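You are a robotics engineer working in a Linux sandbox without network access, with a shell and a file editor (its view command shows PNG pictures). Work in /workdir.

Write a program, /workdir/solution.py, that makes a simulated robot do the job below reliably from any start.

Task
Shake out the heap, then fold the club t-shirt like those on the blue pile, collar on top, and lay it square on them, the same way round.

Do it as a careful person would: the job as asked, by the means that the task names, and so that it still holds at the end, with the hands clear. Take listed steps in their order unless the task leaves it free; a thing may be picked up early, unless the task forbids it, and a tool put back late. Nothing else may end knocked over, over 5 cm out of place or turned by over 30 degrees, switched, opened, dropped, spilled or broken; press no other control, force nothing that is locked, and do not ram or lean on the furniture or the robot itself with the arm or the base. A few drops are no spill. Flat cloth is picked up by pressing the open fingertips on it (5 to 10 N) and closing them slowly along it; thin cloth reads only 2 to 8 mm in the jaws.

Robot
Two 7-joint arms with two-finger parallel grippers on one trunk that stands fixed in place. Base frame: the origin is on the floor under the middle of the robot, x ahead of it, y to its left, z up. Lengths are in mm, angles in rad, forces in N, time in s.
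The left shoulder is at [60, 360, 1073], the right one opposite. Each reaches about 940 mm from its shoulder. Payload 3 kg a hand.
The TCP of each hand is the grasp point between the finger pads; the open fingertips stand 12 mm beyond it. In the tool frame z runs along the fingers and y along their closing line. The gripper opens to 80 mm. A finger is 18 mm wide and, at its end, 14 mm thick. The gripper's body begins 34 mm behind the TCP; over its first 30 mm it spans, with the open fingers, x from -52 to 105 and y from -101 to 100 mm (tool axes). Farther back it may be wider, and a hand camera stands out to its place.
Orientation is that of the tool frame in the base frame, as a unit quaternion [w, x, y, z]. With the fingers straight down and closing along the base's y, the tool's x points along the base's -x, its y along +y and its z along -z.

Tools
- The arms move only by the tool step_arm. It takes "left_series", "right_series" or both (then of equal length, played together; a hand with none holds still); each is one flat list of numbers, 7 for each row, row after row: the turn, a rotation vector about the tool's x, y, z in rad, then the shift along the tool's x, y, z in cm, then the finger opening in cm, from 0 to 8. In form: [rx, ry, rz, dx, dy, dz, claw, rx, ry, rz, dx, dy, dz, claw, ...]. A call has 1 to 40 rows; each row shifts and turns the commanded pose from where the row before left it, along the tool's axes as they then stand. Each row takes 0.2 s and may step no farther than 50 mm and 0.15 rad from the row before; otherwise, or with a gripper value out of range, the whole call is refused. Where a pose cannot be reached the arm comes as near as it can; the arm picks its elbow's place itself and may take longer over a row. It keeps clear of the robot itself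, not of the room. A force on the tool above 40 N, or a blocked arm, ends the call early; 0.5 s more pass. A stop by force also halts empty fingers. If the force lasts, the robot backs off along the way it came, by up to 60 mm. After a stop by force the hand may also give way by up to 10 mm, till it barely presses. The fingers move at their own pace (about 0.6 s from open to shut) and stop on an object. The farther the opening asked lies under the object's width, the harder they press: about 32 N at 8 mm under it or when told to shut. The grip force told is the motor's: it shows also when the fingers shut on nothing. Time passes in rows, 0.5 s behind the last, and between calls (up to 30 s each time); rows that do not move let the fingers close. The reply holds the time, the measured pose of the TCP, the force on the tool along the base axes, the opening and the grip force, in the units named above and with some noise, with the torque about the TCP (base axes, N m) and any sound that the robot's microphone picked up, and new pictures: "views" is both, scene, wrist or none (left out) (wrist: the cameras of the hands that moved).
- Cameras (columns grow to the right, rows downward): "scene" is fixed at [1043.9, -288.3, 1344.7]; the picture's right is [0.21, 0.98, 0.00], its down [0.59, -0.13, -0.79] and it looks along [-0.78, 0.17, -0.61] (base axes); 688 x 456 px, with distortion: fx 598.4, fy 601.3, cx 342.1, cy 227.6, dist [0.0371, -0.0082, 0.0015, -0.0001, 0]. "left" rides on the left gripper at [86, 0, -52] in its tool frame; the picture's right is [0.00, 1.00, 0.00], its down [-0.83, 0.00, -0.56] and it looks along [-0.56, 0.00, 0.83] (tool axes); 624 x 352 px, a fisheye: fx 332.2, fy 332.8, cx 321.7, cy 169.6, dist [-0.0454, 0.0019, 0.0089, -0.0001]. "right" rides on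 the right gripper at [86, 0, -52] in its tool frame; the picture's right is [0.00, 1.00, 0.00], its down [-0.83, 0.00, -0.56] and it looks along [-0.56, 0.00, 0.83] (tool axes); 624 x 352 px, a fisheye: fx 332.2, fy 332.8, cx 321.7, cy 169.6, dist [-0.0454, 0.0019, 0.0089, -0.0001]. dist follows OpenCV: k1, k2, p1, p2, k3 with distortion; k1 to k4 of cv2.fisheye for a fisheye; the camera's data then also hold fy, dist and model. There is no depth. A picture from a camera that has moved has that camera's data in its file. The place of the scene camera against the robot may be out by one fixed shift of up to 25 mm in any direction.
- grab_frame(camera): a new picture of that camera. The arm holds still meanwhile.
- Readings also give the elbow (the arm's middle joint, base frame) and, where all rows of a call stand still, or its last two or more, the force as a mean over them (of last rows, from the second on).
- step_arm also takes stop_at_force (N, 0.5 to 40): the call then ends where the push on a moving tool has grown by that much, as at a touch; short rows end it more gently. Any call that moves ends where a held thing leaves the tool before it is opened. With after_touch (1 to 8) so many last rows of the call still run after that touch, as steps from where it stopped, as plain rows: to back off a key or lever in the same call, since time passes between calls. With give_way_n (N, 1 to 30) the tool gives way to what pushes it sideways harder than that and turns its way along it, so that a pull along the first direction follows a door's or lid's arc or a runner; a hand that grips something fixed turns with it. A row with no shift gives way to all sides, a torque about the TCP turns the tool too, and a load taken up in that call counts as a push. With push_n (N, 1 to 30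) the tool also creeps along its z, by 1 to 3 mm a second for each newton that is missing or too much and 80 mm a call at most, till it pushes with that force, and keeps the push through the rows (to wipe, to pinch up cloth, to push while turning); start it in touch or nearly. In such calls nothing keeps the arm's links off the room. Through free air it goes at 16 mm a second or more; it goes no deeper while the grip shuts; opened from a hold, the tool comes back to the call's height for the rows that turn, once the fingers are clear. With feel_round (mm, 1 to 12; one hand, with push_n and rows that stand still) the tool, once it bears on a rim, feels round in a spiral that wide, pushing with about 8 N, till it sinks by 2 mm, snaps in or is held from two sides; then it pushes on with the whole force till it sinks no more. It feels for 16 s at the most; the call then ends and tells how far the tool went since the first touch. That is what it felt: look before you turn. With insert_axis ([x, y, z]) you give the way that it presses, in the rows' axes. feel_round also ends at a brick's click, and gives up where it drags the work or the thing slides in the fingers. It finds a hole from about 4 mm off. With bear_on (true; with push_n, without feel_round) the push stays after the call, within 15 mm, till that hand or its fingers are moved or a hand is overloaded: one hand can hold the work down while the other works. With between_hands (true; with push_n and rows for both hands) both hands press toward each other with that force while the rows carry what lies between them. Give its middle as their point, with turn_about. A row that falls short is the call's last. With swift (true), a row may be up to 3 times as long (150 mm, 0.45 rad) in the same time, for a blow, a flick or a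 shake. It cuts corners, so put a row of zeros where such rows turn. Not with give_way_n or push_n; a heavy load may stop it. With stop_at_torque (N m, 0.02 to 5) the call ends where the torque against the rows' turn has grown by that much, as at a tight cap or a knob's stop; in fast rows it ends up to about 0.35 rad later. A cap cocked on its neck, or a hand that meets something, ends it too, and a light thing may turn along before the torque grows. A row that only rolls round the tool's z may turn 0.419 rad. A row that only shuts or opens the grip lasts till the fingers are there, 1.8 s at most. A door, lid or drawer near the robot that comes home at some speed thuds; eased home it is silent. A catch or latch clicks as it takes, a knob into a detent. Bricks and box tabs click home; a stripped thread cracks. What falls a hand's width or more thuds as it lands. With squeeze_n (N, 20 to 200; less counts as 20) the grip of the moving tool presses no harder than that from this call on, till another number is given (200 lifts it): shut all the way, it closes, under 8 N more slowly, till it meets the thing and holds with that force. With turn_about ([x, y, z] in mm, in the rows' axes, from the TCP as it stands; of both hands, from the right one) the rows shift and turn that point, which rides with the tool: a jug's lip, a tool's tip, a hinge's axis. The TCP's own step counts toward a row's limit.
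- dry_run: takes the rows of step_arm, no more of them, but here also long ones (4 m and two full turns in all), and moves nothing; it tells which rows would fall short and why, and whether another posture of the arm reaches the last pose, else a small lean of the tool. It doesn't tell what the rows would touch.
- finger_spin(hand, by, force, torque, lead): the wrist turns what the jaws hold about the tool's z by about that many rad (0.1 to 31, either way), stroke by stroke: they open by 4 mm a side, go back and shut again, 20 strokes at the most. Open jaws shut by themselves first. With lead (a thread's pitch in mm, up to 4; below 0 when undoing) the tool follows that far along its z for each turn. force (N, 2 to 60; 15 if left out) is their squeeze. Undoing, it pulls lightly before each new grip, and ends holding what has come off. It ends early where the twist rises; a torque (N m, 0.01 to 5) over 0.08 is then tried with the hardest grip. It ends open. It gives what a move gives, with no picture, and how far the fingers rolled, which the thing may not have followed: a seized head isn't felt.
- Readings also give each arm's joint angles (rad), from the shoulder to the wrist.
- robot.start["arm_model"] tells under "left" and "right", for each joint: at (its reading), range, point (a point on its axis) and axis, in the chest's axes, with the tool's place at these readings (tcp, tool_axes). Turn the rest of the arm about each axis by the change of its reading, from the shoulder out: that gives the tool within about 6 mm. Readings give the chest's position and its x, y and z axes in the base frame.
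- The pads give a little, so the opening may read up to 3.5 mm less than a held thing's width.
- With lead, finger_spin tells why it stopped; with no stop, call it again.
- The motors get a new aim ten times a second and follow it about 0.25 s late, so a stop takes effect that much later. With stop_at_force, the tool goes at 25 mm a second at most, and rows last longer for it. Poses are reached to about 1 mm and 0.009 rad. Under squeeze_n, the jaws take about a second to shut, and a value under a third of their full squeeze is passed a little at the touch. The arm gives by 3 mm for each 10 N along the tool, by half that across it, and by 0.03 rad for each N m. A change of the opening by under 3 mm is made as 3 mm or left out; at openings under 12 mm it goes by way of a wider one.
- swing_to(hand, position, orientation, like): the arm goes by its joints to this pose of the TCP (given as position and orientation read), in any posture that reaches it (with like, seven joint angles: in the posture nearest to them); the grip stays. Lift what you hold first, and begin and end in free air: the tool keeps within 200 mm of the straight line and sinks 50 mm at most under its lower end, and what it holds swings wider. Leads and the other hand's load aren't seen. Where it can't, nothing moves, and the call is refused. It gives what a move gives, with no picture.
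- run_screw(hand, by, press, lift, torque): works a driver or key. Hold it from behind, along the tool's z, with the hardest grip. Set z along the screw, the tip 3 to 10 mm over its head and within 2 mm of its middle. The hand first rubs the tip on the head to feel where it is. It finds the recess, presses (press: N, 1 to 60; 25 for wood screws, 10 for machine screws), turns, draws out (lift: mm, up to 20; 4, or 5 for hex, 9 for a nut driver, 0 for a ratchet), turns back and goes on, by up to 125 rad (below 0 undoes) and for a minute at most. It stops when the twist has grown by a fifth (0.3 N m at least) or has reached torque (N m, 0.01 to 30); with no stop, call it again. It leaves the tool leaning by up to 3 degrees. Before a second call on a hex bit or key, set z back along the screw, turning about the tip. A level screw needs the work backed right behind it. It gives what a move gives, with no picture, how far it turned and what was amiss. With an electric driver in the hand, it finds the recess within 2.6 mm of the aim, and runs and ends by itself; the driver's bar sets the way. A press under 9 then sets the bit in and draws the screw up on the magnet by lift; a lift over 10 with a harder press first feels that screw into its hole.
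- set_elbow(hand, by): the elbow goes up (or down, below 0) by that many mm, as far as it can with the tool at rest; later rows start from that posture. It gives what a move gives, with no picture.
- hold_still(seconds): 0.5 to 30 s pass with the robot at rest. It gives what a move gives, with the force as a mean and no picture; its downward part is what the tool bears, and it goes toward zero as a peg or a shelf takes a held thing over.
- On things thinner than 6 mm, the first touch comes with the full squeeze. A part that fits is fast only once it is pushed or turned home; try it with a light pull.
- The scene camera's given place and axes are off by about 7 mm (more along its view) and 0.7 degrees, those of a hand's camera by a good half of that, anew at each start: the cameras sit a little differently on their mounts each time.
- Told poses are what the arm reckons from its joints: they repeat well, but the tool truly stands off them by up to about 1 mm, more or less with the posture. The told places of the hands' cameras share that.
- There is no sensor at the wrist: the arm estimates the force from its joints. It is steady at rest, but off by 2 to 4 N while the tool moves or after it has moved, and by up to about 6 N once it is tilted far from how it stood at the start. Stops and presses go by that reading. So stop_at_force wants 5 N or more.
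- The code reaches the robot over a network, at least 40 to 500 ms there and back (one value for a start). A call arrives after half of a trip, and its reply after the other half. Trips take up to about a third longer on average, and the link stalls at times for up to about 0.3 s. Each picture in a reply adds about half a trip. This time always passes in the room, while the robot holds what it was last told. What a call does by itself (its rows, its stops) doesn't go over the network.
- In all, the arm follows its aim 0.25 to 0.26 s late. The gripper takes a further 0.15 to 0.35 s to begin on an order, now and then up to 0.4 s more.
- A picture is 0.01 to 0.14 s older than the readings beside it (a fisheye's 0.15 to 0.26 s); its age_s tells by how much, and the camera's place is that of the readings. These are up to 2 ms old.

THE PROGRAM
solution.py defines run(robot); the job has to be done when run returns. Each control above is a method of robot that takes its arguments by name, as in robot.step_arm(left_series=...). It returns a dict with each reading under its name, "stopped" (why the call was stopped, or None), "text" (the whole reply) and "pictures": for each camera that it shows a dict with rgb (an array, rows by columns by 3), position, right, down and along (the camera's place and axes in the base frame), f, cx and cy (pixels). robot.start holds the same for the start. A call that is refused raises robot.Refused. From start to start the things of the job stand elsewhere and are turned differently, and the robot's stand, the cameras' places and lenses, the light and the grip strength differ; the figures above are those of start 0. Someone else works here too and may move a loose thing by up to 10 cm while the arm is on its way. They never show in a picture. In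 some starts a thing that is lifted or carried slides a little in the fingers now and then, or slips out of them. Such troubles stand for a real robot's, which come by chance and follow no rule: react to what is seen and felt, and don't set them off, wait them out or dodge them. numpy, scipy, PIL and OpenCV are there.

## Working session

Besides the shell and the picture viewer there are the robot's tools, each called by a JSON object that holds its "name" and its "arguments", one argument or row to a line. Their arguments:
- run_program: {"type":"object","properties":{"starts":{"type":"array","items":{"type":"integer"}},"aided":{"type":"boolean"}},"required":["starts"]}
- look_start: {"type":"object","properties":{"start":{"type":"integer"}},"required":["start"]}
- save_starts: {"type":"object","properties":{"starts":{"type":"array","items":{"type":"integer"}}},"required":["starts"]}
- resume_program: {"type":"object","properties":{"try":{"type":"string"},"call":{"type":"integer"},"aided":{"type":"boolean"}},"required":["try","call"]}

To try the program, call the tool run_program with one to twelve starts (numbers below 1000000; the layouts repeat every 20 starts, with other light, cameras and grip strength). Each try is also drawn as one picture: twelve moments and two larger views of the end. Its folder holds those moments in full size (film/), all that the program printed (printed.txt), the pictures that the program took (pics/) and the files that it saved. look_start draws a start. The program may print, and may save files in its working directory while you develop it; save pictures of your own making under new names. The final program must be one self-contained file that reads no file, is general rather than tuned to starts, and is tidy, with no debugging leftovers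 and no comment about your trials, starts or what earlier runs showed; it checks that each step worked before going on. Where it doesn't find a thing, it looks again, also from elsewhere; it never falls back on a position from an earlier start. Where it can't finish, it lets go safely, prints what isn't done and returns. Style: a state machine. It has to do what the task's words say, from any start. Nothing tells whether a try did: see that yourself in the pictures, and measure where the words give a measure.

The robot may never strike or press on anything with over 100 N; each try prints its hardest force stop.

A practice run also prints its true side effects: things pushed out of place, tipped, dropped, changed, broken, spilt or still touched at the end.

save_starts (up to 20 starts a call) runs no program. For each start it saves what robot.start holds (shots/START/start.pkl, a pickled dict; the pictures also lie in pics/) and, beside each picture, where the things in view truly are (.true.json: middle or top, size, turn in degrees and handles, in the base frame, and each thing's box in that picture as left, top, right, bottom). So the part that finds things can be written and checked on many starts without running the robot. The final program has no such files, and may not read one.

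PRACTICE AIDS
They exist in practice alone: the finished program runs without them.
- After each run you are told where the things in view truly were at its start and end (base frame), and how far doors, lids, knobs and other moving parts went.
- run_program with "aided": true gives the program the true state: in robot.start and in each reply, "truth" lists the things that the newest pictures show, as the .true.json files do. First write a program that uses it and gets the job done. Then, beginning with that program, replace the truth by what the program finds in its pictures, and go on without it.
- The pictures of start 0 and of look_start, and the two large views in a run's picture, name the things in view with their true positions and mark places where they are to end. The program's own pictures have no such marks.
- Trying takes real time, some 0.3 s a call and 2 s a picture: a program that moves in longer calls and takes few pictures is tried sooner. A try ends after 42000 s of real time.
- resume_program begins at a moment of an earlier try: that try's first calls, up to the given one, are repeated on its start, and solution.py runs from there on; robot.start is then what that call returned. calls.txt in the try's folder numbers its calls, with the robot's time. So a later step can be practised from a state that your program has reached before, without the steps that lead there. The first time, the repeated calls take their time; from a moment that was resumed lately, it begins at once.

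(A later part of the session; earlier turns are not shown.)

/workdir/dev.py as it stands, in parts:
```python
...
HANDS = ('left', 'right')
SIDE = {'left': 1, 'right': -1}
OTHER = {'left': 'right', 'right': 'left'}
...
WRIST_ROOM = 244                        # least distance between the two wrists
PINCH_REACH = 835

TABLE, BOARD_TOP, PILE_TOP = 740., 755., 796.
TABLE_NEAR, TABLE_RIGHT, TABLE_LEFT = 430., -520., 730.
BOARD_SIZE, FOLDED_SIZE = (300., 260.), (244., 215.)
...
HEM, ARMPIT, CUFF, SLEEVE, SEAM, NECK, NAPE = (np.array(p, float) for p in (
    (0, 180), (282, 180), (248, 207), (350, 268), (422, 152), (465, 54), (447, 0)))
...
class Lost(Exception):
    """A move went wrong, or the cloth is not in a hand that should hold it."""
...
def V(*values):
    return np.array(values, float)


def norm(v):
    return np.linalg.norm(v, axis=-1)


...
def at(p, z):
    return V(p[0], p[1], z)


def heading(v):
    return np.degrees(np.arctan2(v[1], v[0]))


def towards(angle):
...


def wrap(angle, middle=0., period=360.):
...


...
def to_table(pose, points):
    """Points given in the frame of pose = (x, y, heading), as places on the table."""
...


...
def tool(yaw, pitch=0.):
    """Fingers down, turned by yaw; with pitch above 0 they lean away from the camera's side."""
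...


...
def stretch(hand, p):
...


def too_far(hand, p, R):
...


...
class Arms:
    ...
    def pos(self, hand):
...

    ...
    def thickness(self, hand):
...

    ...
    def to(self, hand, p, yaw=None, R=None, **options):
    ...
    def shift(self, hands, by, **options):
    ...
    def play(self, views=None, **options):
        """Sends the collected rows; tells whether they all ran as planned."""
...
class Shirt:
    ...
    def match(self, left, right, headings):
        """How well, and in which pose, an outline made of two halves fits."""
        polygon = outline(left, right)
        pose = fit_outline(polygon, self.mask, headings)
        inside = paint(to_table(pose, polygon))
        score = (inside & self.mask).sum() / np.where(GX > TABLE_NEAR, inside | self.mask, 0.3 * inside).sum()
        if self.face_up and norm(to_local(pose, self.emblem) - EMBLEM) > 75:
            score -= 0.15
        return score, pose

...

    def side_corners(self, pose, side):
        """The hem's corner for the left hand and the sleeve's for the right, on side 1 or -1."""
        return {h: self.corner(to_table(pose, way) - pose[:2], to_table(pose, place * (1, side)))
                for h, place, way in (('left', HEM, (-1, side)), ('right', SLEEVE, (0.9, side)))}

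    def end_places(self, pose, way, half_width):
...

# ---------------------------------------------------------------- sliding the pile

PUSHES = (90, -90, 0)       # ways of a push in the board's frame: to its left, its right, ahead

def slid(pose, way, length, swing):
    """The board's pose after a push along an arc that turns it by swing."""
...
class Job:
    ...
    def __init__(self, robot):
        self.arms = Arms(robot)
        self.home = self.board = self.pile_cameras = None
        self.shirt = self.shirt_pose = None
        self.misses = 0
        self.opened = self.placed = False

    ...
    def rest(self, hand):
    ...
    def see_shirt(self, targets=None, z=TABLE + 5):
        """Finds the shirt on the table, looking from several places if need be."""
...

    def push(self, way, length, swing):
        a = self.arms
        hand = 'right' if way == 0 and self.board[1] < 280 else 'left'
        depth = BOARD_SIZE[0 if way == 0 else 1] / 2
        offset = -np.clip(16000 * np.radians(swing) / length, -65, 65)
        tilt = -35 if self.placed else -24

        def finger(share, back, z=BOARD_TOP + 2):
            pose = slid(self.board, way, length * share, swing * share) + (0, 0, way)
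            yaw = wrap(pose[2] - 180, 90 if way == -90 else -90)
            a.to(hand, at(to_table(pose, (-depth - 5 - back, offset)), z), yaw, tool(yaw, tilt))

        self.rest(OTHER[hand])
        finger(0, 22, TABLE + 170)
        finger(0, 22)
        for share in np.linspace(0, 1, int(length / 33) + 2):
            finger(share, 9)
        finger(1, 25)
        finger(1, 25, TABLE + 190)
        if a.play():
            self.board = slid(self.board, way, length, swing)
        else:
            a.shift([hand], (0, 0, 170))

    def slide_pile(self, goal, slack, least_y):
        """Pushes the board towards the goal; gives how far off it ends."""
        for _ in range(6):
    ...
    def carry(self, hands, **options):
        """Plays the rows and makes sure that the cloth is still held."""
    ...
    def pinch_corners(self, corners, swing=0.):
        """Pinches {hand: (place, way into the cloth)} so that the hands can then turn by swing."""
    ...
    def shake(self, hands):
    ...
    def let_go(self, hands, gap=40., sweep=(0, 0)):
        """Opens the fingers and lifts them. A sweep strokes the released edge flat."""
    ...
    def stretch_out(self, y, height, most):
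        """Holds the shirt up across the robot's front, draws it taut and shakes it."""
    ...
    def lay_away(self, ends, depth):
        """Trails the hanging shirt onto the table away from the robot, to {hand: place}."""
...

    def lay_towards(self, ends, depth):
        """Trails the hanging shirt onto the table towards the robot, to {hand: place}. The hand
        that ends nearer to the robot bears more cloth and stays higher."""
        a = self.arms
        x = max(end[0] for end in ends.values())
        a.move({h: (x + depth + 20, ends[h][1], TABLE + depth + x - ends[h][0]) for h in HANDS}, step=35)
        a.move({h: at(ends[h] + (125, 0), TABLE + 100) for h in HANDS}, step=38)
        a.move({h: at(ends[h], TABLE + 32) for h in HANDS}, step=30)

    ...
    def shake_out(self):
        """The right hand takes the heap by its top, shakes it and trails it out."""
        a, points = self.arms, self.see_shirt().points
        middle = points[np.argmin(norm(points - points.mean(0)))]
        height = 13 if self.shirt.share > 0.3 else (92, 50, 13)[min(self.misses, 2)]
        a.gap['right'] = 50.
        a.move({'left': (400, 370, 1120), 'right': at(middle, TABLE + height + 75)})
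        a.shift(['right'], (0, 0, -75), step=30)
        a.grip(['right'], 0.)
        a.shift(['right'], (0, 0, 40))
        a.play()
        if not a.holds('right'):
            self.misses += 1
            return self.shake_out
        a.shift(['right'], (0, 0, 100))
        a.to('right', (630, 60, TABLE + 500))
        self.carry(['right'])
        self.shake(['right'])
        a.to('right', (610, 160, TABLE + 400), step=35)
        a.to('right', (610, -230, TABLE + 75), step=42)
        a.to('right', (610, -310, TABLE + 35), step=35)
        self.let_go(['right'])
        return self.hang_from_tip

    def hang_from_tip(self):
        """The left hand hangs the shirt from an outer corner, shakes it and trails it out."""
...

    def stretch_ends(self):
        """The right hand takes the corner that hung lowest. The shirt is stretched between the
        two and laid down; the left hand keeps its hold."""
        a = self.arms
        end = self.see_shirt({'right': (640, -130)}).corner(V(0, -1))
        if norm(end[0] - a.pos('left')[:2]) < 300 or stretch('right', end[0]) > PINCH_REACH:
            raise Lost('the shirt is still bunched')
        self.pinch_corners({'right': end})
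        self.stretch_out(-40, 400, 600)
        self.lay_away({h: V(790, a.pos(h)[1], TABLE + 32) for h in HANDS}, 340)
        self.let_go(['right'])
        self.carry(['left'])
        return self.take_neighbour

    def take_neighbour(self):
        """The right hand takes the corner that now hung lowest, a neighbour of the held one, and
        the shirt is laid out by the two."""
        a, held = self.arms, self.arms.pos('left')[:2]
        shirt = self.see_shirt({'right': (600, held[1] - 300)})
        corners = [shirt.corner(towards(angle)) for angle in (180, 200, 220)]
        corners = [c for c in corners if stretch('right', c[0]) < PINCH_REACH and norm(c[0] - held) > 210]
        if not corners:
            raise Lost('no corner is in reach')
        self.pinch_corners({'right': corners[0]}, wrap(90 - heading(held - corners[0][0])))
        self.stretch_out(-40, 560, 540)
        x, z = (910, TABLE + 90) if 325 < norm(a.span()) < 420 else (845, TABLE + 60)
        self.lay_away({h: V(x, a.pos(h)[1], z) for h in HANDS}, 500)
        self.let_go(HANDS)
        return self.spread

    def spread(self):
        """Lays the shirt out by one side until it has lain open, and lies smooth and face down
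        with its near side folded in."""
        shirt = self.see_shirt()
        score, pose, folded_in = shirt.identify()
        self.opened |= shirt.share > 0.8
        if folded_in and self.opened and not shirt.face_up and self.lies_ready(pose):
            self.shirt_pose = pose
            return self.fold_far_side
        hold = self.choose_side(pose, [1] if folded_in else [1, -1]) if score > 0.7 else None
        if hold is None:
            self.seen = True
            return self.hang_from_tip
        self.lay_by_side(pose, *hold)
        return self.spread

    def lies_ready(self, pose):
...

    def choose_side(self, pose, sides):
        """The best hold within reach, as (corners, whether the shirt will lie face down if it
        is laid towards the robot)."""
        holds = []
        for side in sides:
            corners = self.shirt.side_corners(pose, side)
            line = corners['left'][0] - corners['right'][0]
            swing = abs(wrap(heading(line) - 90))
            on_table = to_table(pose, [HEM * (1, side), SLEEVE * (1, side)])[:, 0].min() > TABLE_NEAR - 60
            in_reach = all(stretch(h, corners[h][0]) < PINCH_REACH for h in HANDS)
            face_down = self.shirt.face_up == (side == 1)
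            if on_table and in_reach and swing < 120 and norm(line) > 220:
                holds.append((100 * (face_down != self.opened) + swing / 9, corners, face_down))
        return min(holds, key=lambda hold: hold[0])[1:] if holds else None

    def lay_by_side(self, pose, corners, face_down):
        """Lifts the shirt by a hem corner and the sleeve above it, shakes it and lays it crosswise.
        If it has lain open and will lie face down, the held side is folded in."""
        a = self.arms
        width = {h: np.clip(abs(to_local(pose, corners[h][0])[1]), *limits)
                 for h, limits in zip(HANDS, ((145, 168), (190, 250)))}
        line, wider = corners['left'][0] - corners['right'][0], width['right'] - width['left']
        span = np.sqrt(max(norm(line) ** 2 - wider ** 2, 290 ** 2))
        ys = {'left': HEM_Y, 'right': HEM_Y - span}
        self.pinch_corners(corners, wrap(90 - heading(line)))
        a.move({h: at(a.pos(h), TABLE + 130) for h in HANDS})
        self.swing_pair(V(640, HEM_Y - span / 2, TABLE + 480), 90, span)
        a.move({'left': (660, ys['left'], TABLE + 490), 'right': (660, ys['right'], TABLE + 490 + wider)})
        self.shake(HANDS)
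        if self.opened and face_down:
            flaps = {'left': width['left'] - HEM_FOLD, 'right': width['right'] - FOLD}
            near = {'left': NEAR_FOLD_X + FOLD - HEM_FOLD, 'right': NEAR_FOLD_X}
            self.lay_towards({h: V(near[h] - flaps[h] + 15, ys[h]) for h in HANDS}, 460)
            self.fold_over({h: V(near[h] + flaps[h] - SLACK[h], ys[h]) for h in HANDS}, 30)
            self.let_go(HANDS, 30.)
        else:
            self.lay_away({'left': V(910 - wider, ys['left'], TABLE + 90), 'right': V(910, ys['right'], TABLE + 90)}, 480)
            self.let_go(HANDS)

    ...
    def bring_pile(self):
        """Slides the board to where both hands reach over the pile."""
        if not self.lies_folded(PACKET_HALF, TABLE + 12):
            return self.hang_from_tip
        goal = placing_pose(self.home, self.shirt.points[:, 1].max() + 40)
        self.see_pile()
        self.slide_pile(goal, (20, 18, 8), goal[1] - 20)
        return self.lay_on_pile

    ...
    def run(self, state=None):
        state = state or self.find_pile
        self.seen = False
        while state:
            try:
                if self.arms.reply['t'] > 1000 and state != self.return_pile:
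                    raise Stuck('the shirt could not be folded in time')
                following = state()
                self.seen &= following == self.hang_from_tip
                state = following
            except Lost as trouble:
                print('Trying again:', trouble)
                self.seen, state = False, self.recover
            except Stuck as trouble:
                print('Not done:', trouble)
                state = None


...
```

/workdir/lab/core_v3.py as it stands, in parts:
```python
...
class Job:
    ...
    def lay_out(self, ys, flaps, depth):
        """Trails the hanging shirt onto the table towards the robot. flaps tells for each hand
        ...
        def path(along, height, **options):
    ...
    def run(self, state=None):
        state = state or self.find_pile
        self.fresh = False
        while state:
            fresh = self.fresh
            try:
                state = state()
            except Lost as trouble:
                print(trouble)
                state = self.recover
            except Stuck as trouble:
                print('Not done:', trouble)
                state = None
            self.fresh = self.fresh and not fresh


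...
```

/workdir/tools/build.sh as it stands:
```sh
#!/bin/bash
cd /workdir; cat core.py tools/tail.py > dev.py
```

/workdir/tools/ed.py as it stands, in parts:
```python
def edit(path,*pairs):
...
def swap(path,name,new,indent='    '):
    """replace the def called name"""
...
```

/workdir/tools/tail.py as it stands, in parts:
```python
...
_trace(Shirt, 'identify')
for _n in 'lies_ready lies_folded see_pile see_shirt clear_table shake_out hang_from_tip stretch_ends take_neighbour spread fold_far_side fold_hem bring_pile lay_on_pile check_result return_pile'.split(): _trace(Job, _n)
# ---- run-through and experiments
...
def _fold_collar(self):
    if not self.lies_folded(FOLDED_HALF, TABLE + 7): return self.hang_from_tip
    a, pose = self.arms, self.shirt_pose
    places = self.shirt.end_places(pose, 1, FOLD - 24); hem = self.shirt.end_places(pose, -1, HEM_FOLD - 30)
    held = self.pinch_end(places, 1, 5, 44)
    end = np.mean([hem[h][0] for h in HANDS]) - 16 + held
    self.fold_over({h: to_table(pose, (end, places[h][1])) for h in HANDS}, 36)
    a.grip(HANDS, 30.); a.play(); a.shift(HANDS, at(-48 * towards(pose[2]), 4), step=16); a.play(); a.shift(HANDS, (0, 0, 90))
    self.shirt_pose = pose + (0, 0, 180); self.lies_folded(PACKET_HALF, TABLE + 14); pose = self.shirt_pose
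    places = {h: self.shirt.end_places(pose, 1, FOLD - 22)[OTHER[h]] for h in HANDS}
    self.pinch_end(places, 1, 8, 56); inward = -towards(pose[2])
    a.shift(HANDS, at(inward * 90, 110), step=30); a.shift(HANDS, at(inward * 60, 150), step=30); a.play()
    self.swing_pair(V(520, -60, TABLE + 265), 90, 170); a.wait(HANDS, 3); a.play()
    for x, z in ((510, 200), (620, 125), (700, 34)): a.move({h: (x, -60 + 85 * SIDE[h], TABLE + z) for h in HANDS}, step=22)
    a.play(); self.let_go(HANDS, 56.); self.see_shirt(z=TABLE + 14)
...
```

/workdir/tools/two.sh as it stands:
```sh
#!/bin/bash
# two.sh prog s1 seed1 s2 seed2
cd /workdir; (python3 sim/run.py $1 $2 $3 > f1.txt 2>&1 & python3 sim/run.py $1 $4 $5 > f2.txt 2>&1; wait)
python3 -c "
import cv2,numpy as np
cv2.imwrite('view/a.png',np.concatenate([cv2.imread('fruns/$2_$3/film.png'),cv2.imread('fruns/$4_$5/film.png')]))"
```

```bash
cd /workdir; cat > /tmp/e.py <<'EOF'
import sys; sys.path.insert(0,'tools')
from ed import *
P='core.py'
edit(P,"PINCH_REACH = 835\n","PINCH_REACH = 835\nONE_CORNER = 5.6                        # a thicker hold has more than one corner in it\n",
"""        self.shirt = self.shirt_pose = None
""","""        self.shirt = self.shirt_pose = None
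        self.holder = self.tip = None
""",
"""    def side_corners(self, pose, side):
        \"\"\"The hem's corner for the left hand and the sleeve's for the right, on side 1 or -1.\"\"\"
        return {h: self.corner(to_table(pose, way) - pose[:2], to_table(pose, place * (1, side)))
                for h, place, way in (('left', HEM, (-1, side)), ('right', SLEEVE, (0.9, side)))}
""","""    def sharpest_corner(self, angles):
        corners = [self.corner(towards(angle)) for angle in angles]
        return min(corners, key=lambda corner: (norm(self.points - corner[0]) < 55).sum())

    def hem_corner(self, pose, side):
        return self.corner(to_table(pose, (-1, side)) - pose[:2], to_table(pose, HEM * (1, side)))

    def sleeve_corner(self, pose, side):
        return self.corner(to_table(pose, (0.9, side)) - pose[:2], to_table(pose, SLEEVE * (1, side)))

    def side_corners(self, pose, side):
        \"\"\"The hem's corner for the left hand and the sleeve's for the right, on side 1 or -1.\"\"\"
        return {'left': self.hem_corner(pose, side), 'right': self.sleeve_corner(pose, side)}
""",
"""# ---------------------------------------------------------------- sliding the pile

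PUSHES""","""def swing_of(corners):
    \"\"\"How far the hands must turn to hold two corners across the robot's front; None if they
    cannot take them.\"\"\"
    line = corners['left'][0] - corners['right'][0]
    swing = wrap(90 - heading(line))
    in_reach = all(stretch(h, corners[h][0]) < PINCH_REACH for h in HANDS)
    return swing if in_reach and abs(swing) < 120 and norm(line) > 220 else None


# ---------------------------------------------------------------- sliding the pile

PUSHES""",
"""        self.let_go(['right'])
        return self.hang_from_tip
""","""        self.let_go(['right'])
        self.holder, self.tip = 'left', self.see_shirt().sharpest_corner(range(60, 121, 15))
        return self.hang_from_tip
""")
swap(P,'push','''
    def push(self, way, length, swing):
        """Pushes the board by its edge with one finger, as far along the arc as the arm reaches."""
        a, depth = self.arms, BOARD_SIZE[0 if way == 0 else 1] / 2
        offset = -np.clip(16000 * np.radians(swing) / length, -65, 65)

        def finger(share, back, z=BOARD_TOP + 2):
            pose = slid(self.board, way, length * share, swing * share) + (0, 0, way)
            yaw = wrap(pose[2] - 180, 90 if way == -90 else -90)
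            return at(to_table(pose, (-depth - 5 - back, offset)), z), yaw, tool(yaw, -35 if self.placed else -24)

        def reaches(hand, share, back):
            p, _, R = finger(share, back)
            return not too_far(hand, p, R)

        hand = 'right' if way == 0 and self.board[1] < 280 or not reaches('left', 0, 22) else 'left'
        shares = [share for share in np.linspace(0, 1, int(length / 33) + 2) if not share or reaches(hand, share, 9)]
        self.rest(OTHER[hand])
        for point in ((0, 22, TABLE + 170), (0, 22), *((share, 9) for share in shares),
                      (shares[-1], 25), (shares[-1], 25, TABLE + 190)):
            a.to(hand, *finger(*point))
        if a.play():
            self.board = slid(self.board, way, length * shares[-1], swing * shares[-1])
        else:
            a.shift([hand], (0, 0, 170))
''')
swap(P,'hang_from_tip','''
    def begin_again(self):
        """Chooses a corner to hang the shirt from."""
        self.tip = self.shirt.sharpest_corner(range(110, 251, 20))
        self.holder = min(HANDS, key=lambda h: stretch(h, self.tip[0]))
        return self.hang_from_tip

    def hang_from_tip(self):
        """One hand hangs the shirt from a corner, shakes it and trails it out to its own side."""
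        a, hand = self.arms, self.holder
        if stretch(hand, self.tip[0]) > PINCH_REACH:
            return self.shake_out

        def go(x, aside, height, **options):
            a.to(hand, (x, aside * SIDE[hand] - 40, TABLE + height), **options)

        self.rest(OTHER[hand])
        self.pinch_corners({hand: self.tip})
        a.shift([hand], (0, 0, 100))
        go(630, -20, 630, yaw=-60 if hand == 'left' else 10)
        self.carry([hand])
        self.shake([hand])
        go(660, -180, 560, step=35)
        go(620, 260, 110, yaw=-90 if hand == 'left' else 0, step=42)
        go(610, 350, 75, step=35)
        self.carry([hand])
        return self.stretch_ends
''')
swap(P,'stretch_ends','''
    def stretch_ends(self):
        """The free hand takes the corner that hung lowest. If the two are the shirt's far ends,
        it is stretched between them and laid down; else it is hung from the new corner."""
        a, holder, free = self.arms, self.holder, OTHER[self.holder]
        end = self.see_shirt({free: (640, 90 * SIDE[free] - 40)}).corner(V(0, SIDE[free]))
        self.hangs += 1
        sound = norm(end[0] - a.pos(holder)[:2]) > 455 and a.thickness(holder) < ONE_CORNER + 0.5 * self.hangs - 0.5
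        if not sound or stretch(free, end[0]) > PINCH_REACH:
            self.let_go([holder])
            self.holder, self.tip = free, end
            return self.hang_from_tip
        self.pinch_corners({free: end})
        self.stretch_out(-40, 400, 600)
        self.lay_away({h: V(790, a.pos(h)[1], TABLE + 32) for h in HANDS}, 340)
        self.holder = 'left' if holder == 'left' or a.thickness('left') < ONE_CORNER else 'right'
        self.let_go([OTHER[self.holder]])
        self.carry([self.holder])
        self.hangs = 0
        return self.take_neighbour
''')
swap(P,'take_neighbour','''
    def take_neighbour(self):
        """The free hand takes the corner that now hung lowest, a neighbour of the held one, and
        the shirt is laid out by the two."""
        free, held = OTHER[self.holder], self.arms.pos(self.holder)[:2]
        shirt = self.see_shirt({free: (600, held[1] + 300 * SIDE[free])})
        for angle in (180, 160, 140):
            corner = shirt.corner(towards(angle * SIDE[free]))
            if stretch(free, corner[0]) < PINCH_REACH and norm(corner[0] - held) > 220:
                self.pinch_corners({free: corner}, wrap(90 - heading((corner[0] - held) * SIDE[free])))
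                self.lay_out(870)
                return self.spread
        raise Lost('no corner is in reach')
''')
edit(P,"""    def lay_towards(""","""    def lay_out(self, x):
        \"\"\"Stretches and shakes the shirt by the two held corners and lays these down at x.\"\"\"
        a = self.arms
        self.stretch_out(-40, 560, 540)
        self.lay_away({h: V(x, a.pos(h)[1], TABLE + 70) for h in HANDS}, 500)
        self.let_go(HANDS)

    def lay_towards(""",
"self.misses = 0\n","self.misses = self.hangs = 0\n",
"""        hold = self.choose_side(pose, [1] if folded_in else [1, -1]) if score > 0.7 else None
        if hold is None:
            self.seen = True
            return self.hang_from_tip
        self.lay_by_side(pose, *hold)
        return self.spread
""","""        if score < 0.68:
            return self.begin_again
        side, end = self.choose_side(pose, [1] if folded_in else [1, -1]), self.choose_end(pose)
        if side:
            self.lay_by_side(pose, *side)
        elif end and not folded_in:
            self.pinch_corners(end, swing_of(end))
            self.lay_out(835)
        else:
            return self.begin_again
        return self.spread
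""",
"""            self.seen = True
            return self.hang_from_tip
        self.pinch_corners(corners)""","""            return self.begin_again
        self.pinch_corners(corners)""",
"""        self.seen = True
        return score""","""        return score""",
"""TABLE + 7):
            return self.hang_from_tip""","""TABLE + 7):
            return self.begin_again""",
"""TABLE + 12):
            return self.hang_from_tip""","""TABLE + 12):
            return self.begin_again""",
"        self.seen = False\n","",
"""                following = state()
                self.seen &= following == self.hang_from_tip
                state = following
""","""                state = state()
""",
"self.seen, state = False, self.recover","state = self.recover",
"self.pinch_corners(corners, wrap(90 - heading(line)))","self.pinch_corners(corners, swing_of(corners))")
swap(P,'choose_side','''
    def choose_side(self, pose, sides):
        """The best hold on a side of the shirt, as (corners, whether the shirt will lie face down
        if it is laid towards the robot), or None."""
        holds = []
        for side in sides:
            corners = self.shirt.side_corners(pose, side)
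            swing, face_down = swing_of(corners), self.shirt.face_up == (side == 1)
            nearest = to_table(pose, [HEM * (1, side), SLEEVE * (1, side)])[:, 0].min()
            if swing is not None and nearest > TABLE_NEAR - 110:
                exact = face_down and nearest > TABLE_NEAR - 60
                holds.append((100 * (exact != self.opened) + abs(swing) / 9, corners, exact))
        return min(holds, key=lambda hold: hold[0])[1:] if holds else None

    def choose_end(self, pose):
        """The corners of the hem or of the sleeves by which the shirt is turned most easily."""
        holds = [{'left': corner(pose, side), 'right': corner(pose, -side)}
                 for corner in (self.shirt.hem_corner, self.shirt.sleeve_corner) for side in (1, -1)]
        holds = [hold for hold in holds if swing_of(hold) is not None]
        return min(holds, key=lambda hold: abs(swing_of(hold)), default=None)
''')
edit('tools/tail.py',"return self.hang_from_tip","return self.begin_again")
EOF
python3 /tmp/e.py && tools/build.sh && time tools/two.sh dev.py 6 1 13 3; grep -v '^ #' f1.txt | cut -c1-170; echo; grep -v '^ #' f2.txt | cut -c1-170
```

```text
  board [635.  82.  14.] [([634.0, 82.0], 14)]
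  board [612. 385.  -5.] [([612.0, 386.0], -5)]
   !! shelf right call 4 t=16.1 row 3
  board [615. 465.   0.] [([614.0, 467.0], 0)]
== clear_table -> shake_out r5
  own [[550,-314,761],[524,-160,756],[774,-226,741],[651,-246,763],[618,-161,811]] None
== shake_out -> shake_out r8
  own [[549,-312,761],[524,-159,756],[774,-226,741],[656,-241,759],[615,-165,813]] None
  own [[626,-132,748],[689,-60,745],[737,-282,741],[610,-106,741],[543,-253,796]] None
== shake_out -> hang_from_tip r22
== hang_from_tip -> stretch_ends r33
  own [[686,96,741],[623,334,819],[765,54,741],[531,-177,745],[657,-24,742]] None
== stretch_ends -> take_neighbour r49
  own [[591,22,763],[801,256,775],[514,107,741],[774,-245,767],[628,-161,741]] None
== take_neighbour -> spread r66
  own [[681,31,741],[936,94,782],[905,-190,778],[470,-26,741],[683,-225,741]] None
  fit 0.77 [829. 221. 252.] False down share 0.77
== spread -> begin_again r72
== hang_from_tip -> stretch_ends r84
  own [[586,-88,745],[646,59,753],[721,56,741],[589,-390,804],[533,-165,743]] None
== stretch_ends -> hang_from_tip r87
== hang_from_tip -> stretch_ends r101
  own [[628,55,741],[612,321,820],[627,137,757],[543,-138,741],[765,-52,741]] None
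== stretch_ends -> hang_from_tip r103
== hang_from_tip -> stretch_ends r116
  own [[719,-116,753],[614,59,752],[743,-17,741],[591,-375,804],[597,-183,741]] None
== stretch_ends -> hang_from_tip r119
== hang_from_tip -> stretch_ends r132
  own [[621,108,741],[609,316,817],[646,169,741],[589,-134,769],[707,-74,741]] None
== stretch_ends -> hang_from_tip r134
== hang_from_tip -> stretch_ends r148
  own [[609,-130,778],[672,-48,756],[492,-14,757],[618,-414,822],[679,-195,777]] None
== stretch_ends -> hang_from_tip r151
== hang_from_tip -> stretch_ends r165
  own [[652,-62,741],[669,67,761],[595,344,792],[708,-40,754],[681,154,741]] None
== stretch_ends -> hang_from_tip r168
== hang_from_tip -> stretch_ends r181
  own [[623,-346,795],[654,-232,767],[540,11,743],[705,-217,744],[629,-34,771]] None
== stretch_ends -> hang_from_tip r184
== hang_from_tip -> stretch_ends r197
  own [[565,-84,741],[652,54,767],[593,331,810],[690,-68,749],[775,139,759]] None
== stretch_ends -> hang_from_tip r199
== hang_from_tip -> stretch_ends r211
  own [[585,-413,790],[647,-213,763],[567,-73,741],[709,-233,748],[662,-22,743]] None
== stretch_ends -> hang_from_tip r213
== hang_from_tip -> stretch_ends r225
  own [[671,-147,758],[614,33,756],[541,185,742],[769,91,748],[663,297,768]] None
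== stretch_ends -> hang_from_tip r228
== hang_from_tip -> stretch_ends r241
  own [[636,-394,816],[661,-222,769],[689,27,741],[723,-139,783],[592,22,757]] None
== stretch_ends -> hang_from_tip r243
real 247 {'t': 404, 'awake': 319, 'lo': [6.0, -771.0], 'hi': [11.0, -507.0], 'z': [-54.0, 2.0], 'neck': [-21.0, -442.0], 'board': [-20.0, 384.0, -14.0]}
Traceback (most recent call last):
  File "/workdir/sim/run.py", line 9, in <module>
    try: load(sys.argv[1]).run(r)
         ~~~~~~~~~~~~~~~~~~~~~^^^
  File "/workdir/dev.py", line 1013, in run
    Job(robot).run()
    ~~~~~~~~~~~~~~^^
  File "/workdir/dev.py", line 1003, in run
    state = state()
  File "/workdir/dev.py", line 1036, in g
    r = f(self, *a, **k); L = self.arms.reply if cls is Job else None
  File "/workdir/dev.py", line 795, in hang_from_tip
    self.pinch_corners({hand: self.tip})
    ~~~~~~~~~~~~~~~~~~^^^^^^^^^^^^^^^^^^
  File "/workdir/dev.py", line 660, in pinch_corners
    self.pinch({h: p for h, (p, inward) in corners.items()}, yaws)
    ~~~~~~~~~~^^^^^^^^^^^^^^^^^^^^^^^^^^^^^^^^^^^^^^^^^^^^^^^^^^^^
  File "/workdir/dev.py", line 650, in pinch
    self.carry([*holding, *places])
    ~~~~~~~~~~^^^^^^^^^^^^^^^^^^^^^
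  File "/workdir/dev.py", line 623, in carry
    ran = self.arms.play(**options)
  File "/workdir/dev.py", line 1029, in _noisy_play
    if L['t'] > _LIMIT + _noisy_play.t0: raise SystemError('practice limit')
                                         ^^^^^^^^^^^^^^^^^^^^^^^^^^^^^^^^^^^
SystemError: practice limit

   !! shelf right call 1 t=0.2 row 0
  board [612. 168.  -0.] [([614.0, 174.0], 0)]
  board [611. 461.   0.] [([614.0, 466.0], 0)]
== clear_table -> shake_out r3
  own [[674,-204,807],[767,-204,748],[616,-220,741],[679,-222,809],[661,-306,765]] None
== shake_out -> shake_out r6
  own [[674,-201,805],[770,-198,750],[615,-220,741],[679,-221,808],[660,-306,766]] None
  own [[657,-106,813],[657,-51,750],[756,-71,747],[669,-393,741],[688,-155,756]] None
== shake_out -> hang_from_tip r19
== hang_from_tip -> stretch_ends r30
  own [[686,-172,741],[687,12,746],[632,307,800],[559,-145,750],[627,104,741]] None
== stretch_ends -> take_neighbour r49
  own [[898,-195,753],[624,-13,762],[810,232,758],[550,-140,751],[566,147,741]] None
== take_neighbour -> spread r63
  own [[529,-158,741],[602,136,755],[913,147,741],[840,-336,741],[828,-99,748]] None
  fit 0.72 [581.  12. -16.] False down share 0.73
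== spread -> spread r74
  own [[805,103,793],[579,160,741],[532,-113,749],[878,-234,761],[714,-295,741]] None
  fit 0.84 [687. 154. -92.] True up share 0.8
== spread -> begin_again r80
== hang_from_tip -> stretch_ends r90
  own [[678,100,741],[591,322,801],[538,82,771],[750,-145,741],[661,-126,741]] None
== stretch_ends -> take_neighbour r109
  own [[560,10,741],[777,227,757],[603,12,753],[775,-267,775],[704,-225,751]] None
== take_neighbour -> spread r126
  own [[850,-195,773],[837,89,744],[950,-203,778],[644,-199,741],[700,-233,747]] None
  fit 0.55 [ 869.  192. -115.] True down share 0.44
== spread -> begin_again r133
== hang_from_tip -> shake_out r133
  own [[850,-195,773],[837,89,744],[950,-203,778],[644,-199,741],[700,-233,747]] None
  own [[725,-310,756],[697,-76,761],[669,-238,750],[547,-181,756],[578,-185,752]] None
== shake_out -> hang_from_tip r147
== hang_from_tip -> stretch_ends r159
  own [[673,-22,748],[629,-30,758],[695,-16,756],[653,304,741],[700,235,766]] None
== stretch_ends -> hang_from_tip r162
== hang_from_tip -> stretch_ends r175
  own [[758,-148,756],[630,-417,808],[719,-126,752],[739,20,741],[637,-21,768]] None
== stretch_ends -> hang_from_tip r178
== hang_from_tip -> stretch_ends r190
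  own [[637,-10,778],[606,-165,741],[658,-61,743],[607,340,796],[520,126,747]] None
== stretch_ends -> hang_from_tip r193
== hang_from_tip -> stretch_ends r206
  own [[518,-146,747],[581,-386,817],[630,-186,741],[763,-2,741],[603,-3,758]] None
== stretch_ends -> hang_from_tip r209
== hang_from_tip -> stretch_ends r221
  own [[747,19,742],[703,-96,755],[587,-87,775],[620,312,778],[567,154,741]] None
== stretch_ends -> hang_from_tip r224
== hang_from_tip -> stretch_ends r236
  own [[649,-214,741],[614,-373,814],[545,-158,760],[570,15,774],[704,-37,760]] None
== stretch_ends -> hang_from_tip r239
== hang_from_tip -> stretch_ends r251
  own [[688,55,741],[543,-59,756],[651,-93,749],[623,340,828],[757,154,741]] None
== stretch_ends -> hang_from_tip r253
real 260 {'t': 403, 'awake': 324, 'lo': [29.0, -483.0], 'hi': [-16.0, -515.0], 'z': [75.0, 597.0], 'neck': [102.0, -478.0], 'board': [-1.0, 293.0, 0.0]}
Traceback (most recent call last):
  File "/workdir/sim/run.py", line 9, in <module>
    try: load(sys.argv[1]).run(r)
         ~~~~~~~~~~~~~~~~~~~~~^^^
  File "/workdir/dev.py", line 1013, in run
    Job(robot).run()
    ~~~~~~~~~~~~~~^^
  File "/workdir/dev.py", line 1003, in run
    state = state()
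  File "/workdir/dev.py", line 1036, in g
    r = f(self, *a, **k); L = self.arms.reply if cls is Job else None
  File "/workdir/dev.py", line 798, in hang_from_tip
    self.carry([hand])
    ~~~~~~~~~~^^^^^^^^
  File "/workdir/dev.py", line 623, in carry
    ran = self.arms.play(**options)
  File "/workdir/dev.py", line 1029, in _noisy_play
    if L['t'] > _LIMIT + _noisy_play.t0: raise SystemError('practice limit')
                                         ^^^^^^^^^^^^^^^^^^^^^^^^^^^^^^^^^^^
SystemError: practice limit
real	4m22.163s
user	8m26.240s
sys	0m1.040s
```

```bash
cd /workdir; grep ' pinch' f1.txt | cut -c1-150; echo; grep ' pinch' f2.txt | cut -c1-150; python3 tools/tops.py fruns/6_1 fruns/13_3 s=3 c=7
```

```text
 #13 pinch n24 64+3.0 l[686,-87,775]e1 g4.0 q-0.2,0.9 r[400,-370,1120]e1 g80.0 q-0.1,1.3 
 #18 pinch n15 85+2.2 l[609,310,815]e1 g4.0 q0.0,0.5 r[546,-152,774]e0 g2.5 q-0.1,0.4 
 #24 pinch n15 109+2.2 l[790,231,772]e1 g4.0 q0.0,0.8 r[536,92,774]e0 g2.0 q-0.0,0.6 
 #29 pinch n23 137+3.1 l[400,370,1121]e1 g80.0 q-0.1,1.3 r[497,-29,774]e1 g2.0 q-0.1,0.4 
 #34 pinch n29 161+2.8 l[633,57,775]e1 g7.4 q-0.1,0.6 r[400,-370,1120]e0 g40.0 q-0.0,1.3 
 #39 pinch n30 186+2.8 l[400,370,1120]e0 g40.0 q0.0,1.3 r[567,-122,774]e1 g3.1 q-0.1,0.4 
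 #44 pinch n26 209+2.8 l[606,47,774]e1 g4.3 q-0.2,0.6 r[400,-370,1121]e1 g40.0 q-0.0,1.3 
 #49 pinch n31 234+2.8 l[400,369,1120]e1 g40.0 q0.0,1.3 r[610,-115,773]e1 g5.9 q0.2,0.5 
 #54 pinch n26 258+2.8 l[528,-39,774]e1 g3.1 q-0.2,0.5 r[400,-371,1120]e1 g40.0 q-0.0,1.3 
 #59 pinch n31 282+2.8 l[400,370,1120]e1 g40.0 q0.0,1.3 r[626,-109,774]e1 g6.5 q0.1,0.5 
 #64 pinch n25 306+2.8 l[564,-10,774]e1 g2.8 q-0.2,0.6 r[400,-370,1120]e0 g40.0 q-0.0,1.3 
 #69 pinch n29 330+2.8 l[400,369,1120]e1 g40.0 q0.0,1.3 r[592,-111,774]e0 g4.0 q0.0,0.5 
 #74 pinch n27 355+2.8 l[611,-4,774]e1 g3.4 q-0.2,0.6 r[400,-371,1119]e1 g40.0 q-0.0,1.3 
 #79 pinch n32 379+2.8 l[400,369,1120]e1 g40.0 q0.0,1.3 r[682,-125,774]e1 g4.0 q0.2,0.7 
 #84 pinch n25 403+2.8 l[541,39,774]e1 g6.2 q-0.2,0.5 r[400,-370,1120]e0 g40.0 q-0.0,1.3 
  File "/workdir/dev.py", line 660, in pinch_corners
  File "/workdir/dev.py", line 650, in pinch

 #11 pinch n22 51+2.7 l[736,-92,776]e1 g3.1 q-0.1,0.6 r[399,-370,1120]e1 g80.0 q-0.1,1.3 
 #16 pinch n17 71+2.0 l[610,311,815]e1 g3.1 q0.0,0.5 r[685,-146,774]e1 g2.0 q0.1,0.6 
 #22 pinch n15 95+1.9 l[791,235,772]e1 g3.1 q0.0,0.8 r[556,10,775]e1 g2.5 q-0.1,0.5 
 #27 pinch n17 120+2.2 l[552,-146,774]e1 g3.1 q0.0,0.7 r[841,-306,774]e1 g2.2 q0.1,0.8 
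 #32 pinch n21 144+2.8 l[600,137,774]e0 g3.4 q0.0,0.5 r[400,-370,1120]e0 g80.0 q-0.0,1.3 
 #37 pinch n17 164+2.0 l[610,310,815]e1 g3.4 q0.0,0.5 r[761,-121,774]e0 g5.3 q0.1,0.8 
 #43 pinch n15 188+2.0 l[790,212,772]e0 g3.4 q-0.0,0.9 r[587,8,774]e0 g2.8 q-0.1,0.6 
 #54 pinch n22 235+2.7 l[485,-174,774]e3 g4.0 q-0.2,0.7 r[400,-370,1121]e1 g80.0 q-0.1,1.3 
 #59 pinch n31 258+2.6 l[401,370,1118]e2 g40.0 q0.0,1.2 r[576,-45,774]e0 g2.0 q-0.1,0.5 
 #64 pinch n30 282+2.6 l[716,-9,775]e3 g3.1 q-0.2,0.9 r[400,-370,1120]e1 g40.0 q-0.0,1.3 
 #69 pinch n30 305+2.6 l[402,370,1118]e2 g40.0 q0.0,1.2 r[616,-141,774]e0 g4.0 q-0.1,0.5 
 #74 pinch n28 329+2.6 l[728,10,775]e3 g3.1 q-0.2,0.9 r[400,-370,1120]e0 g40.0 q-0.0,1.3 
 #79 pinch n31 352+2.6 l[401,370,1118]e2 g40.0 q0.0,1.2 r[680,-95,774]e1 g5.9 q0.2,0.7 
 #84 pinch n27 376+2.6 l[571,-8,773]e4 g5.6 q-0.2,0.6 r[400,-370,1120]e1 g40.0 q-0.0,1.3 
 #89 pinch n31 399+2.6 l[401,370,1118]e2 g40.0 q0.0,1.2 r[658,-69,774]e1 g4.6 q0.1,0.6 
```

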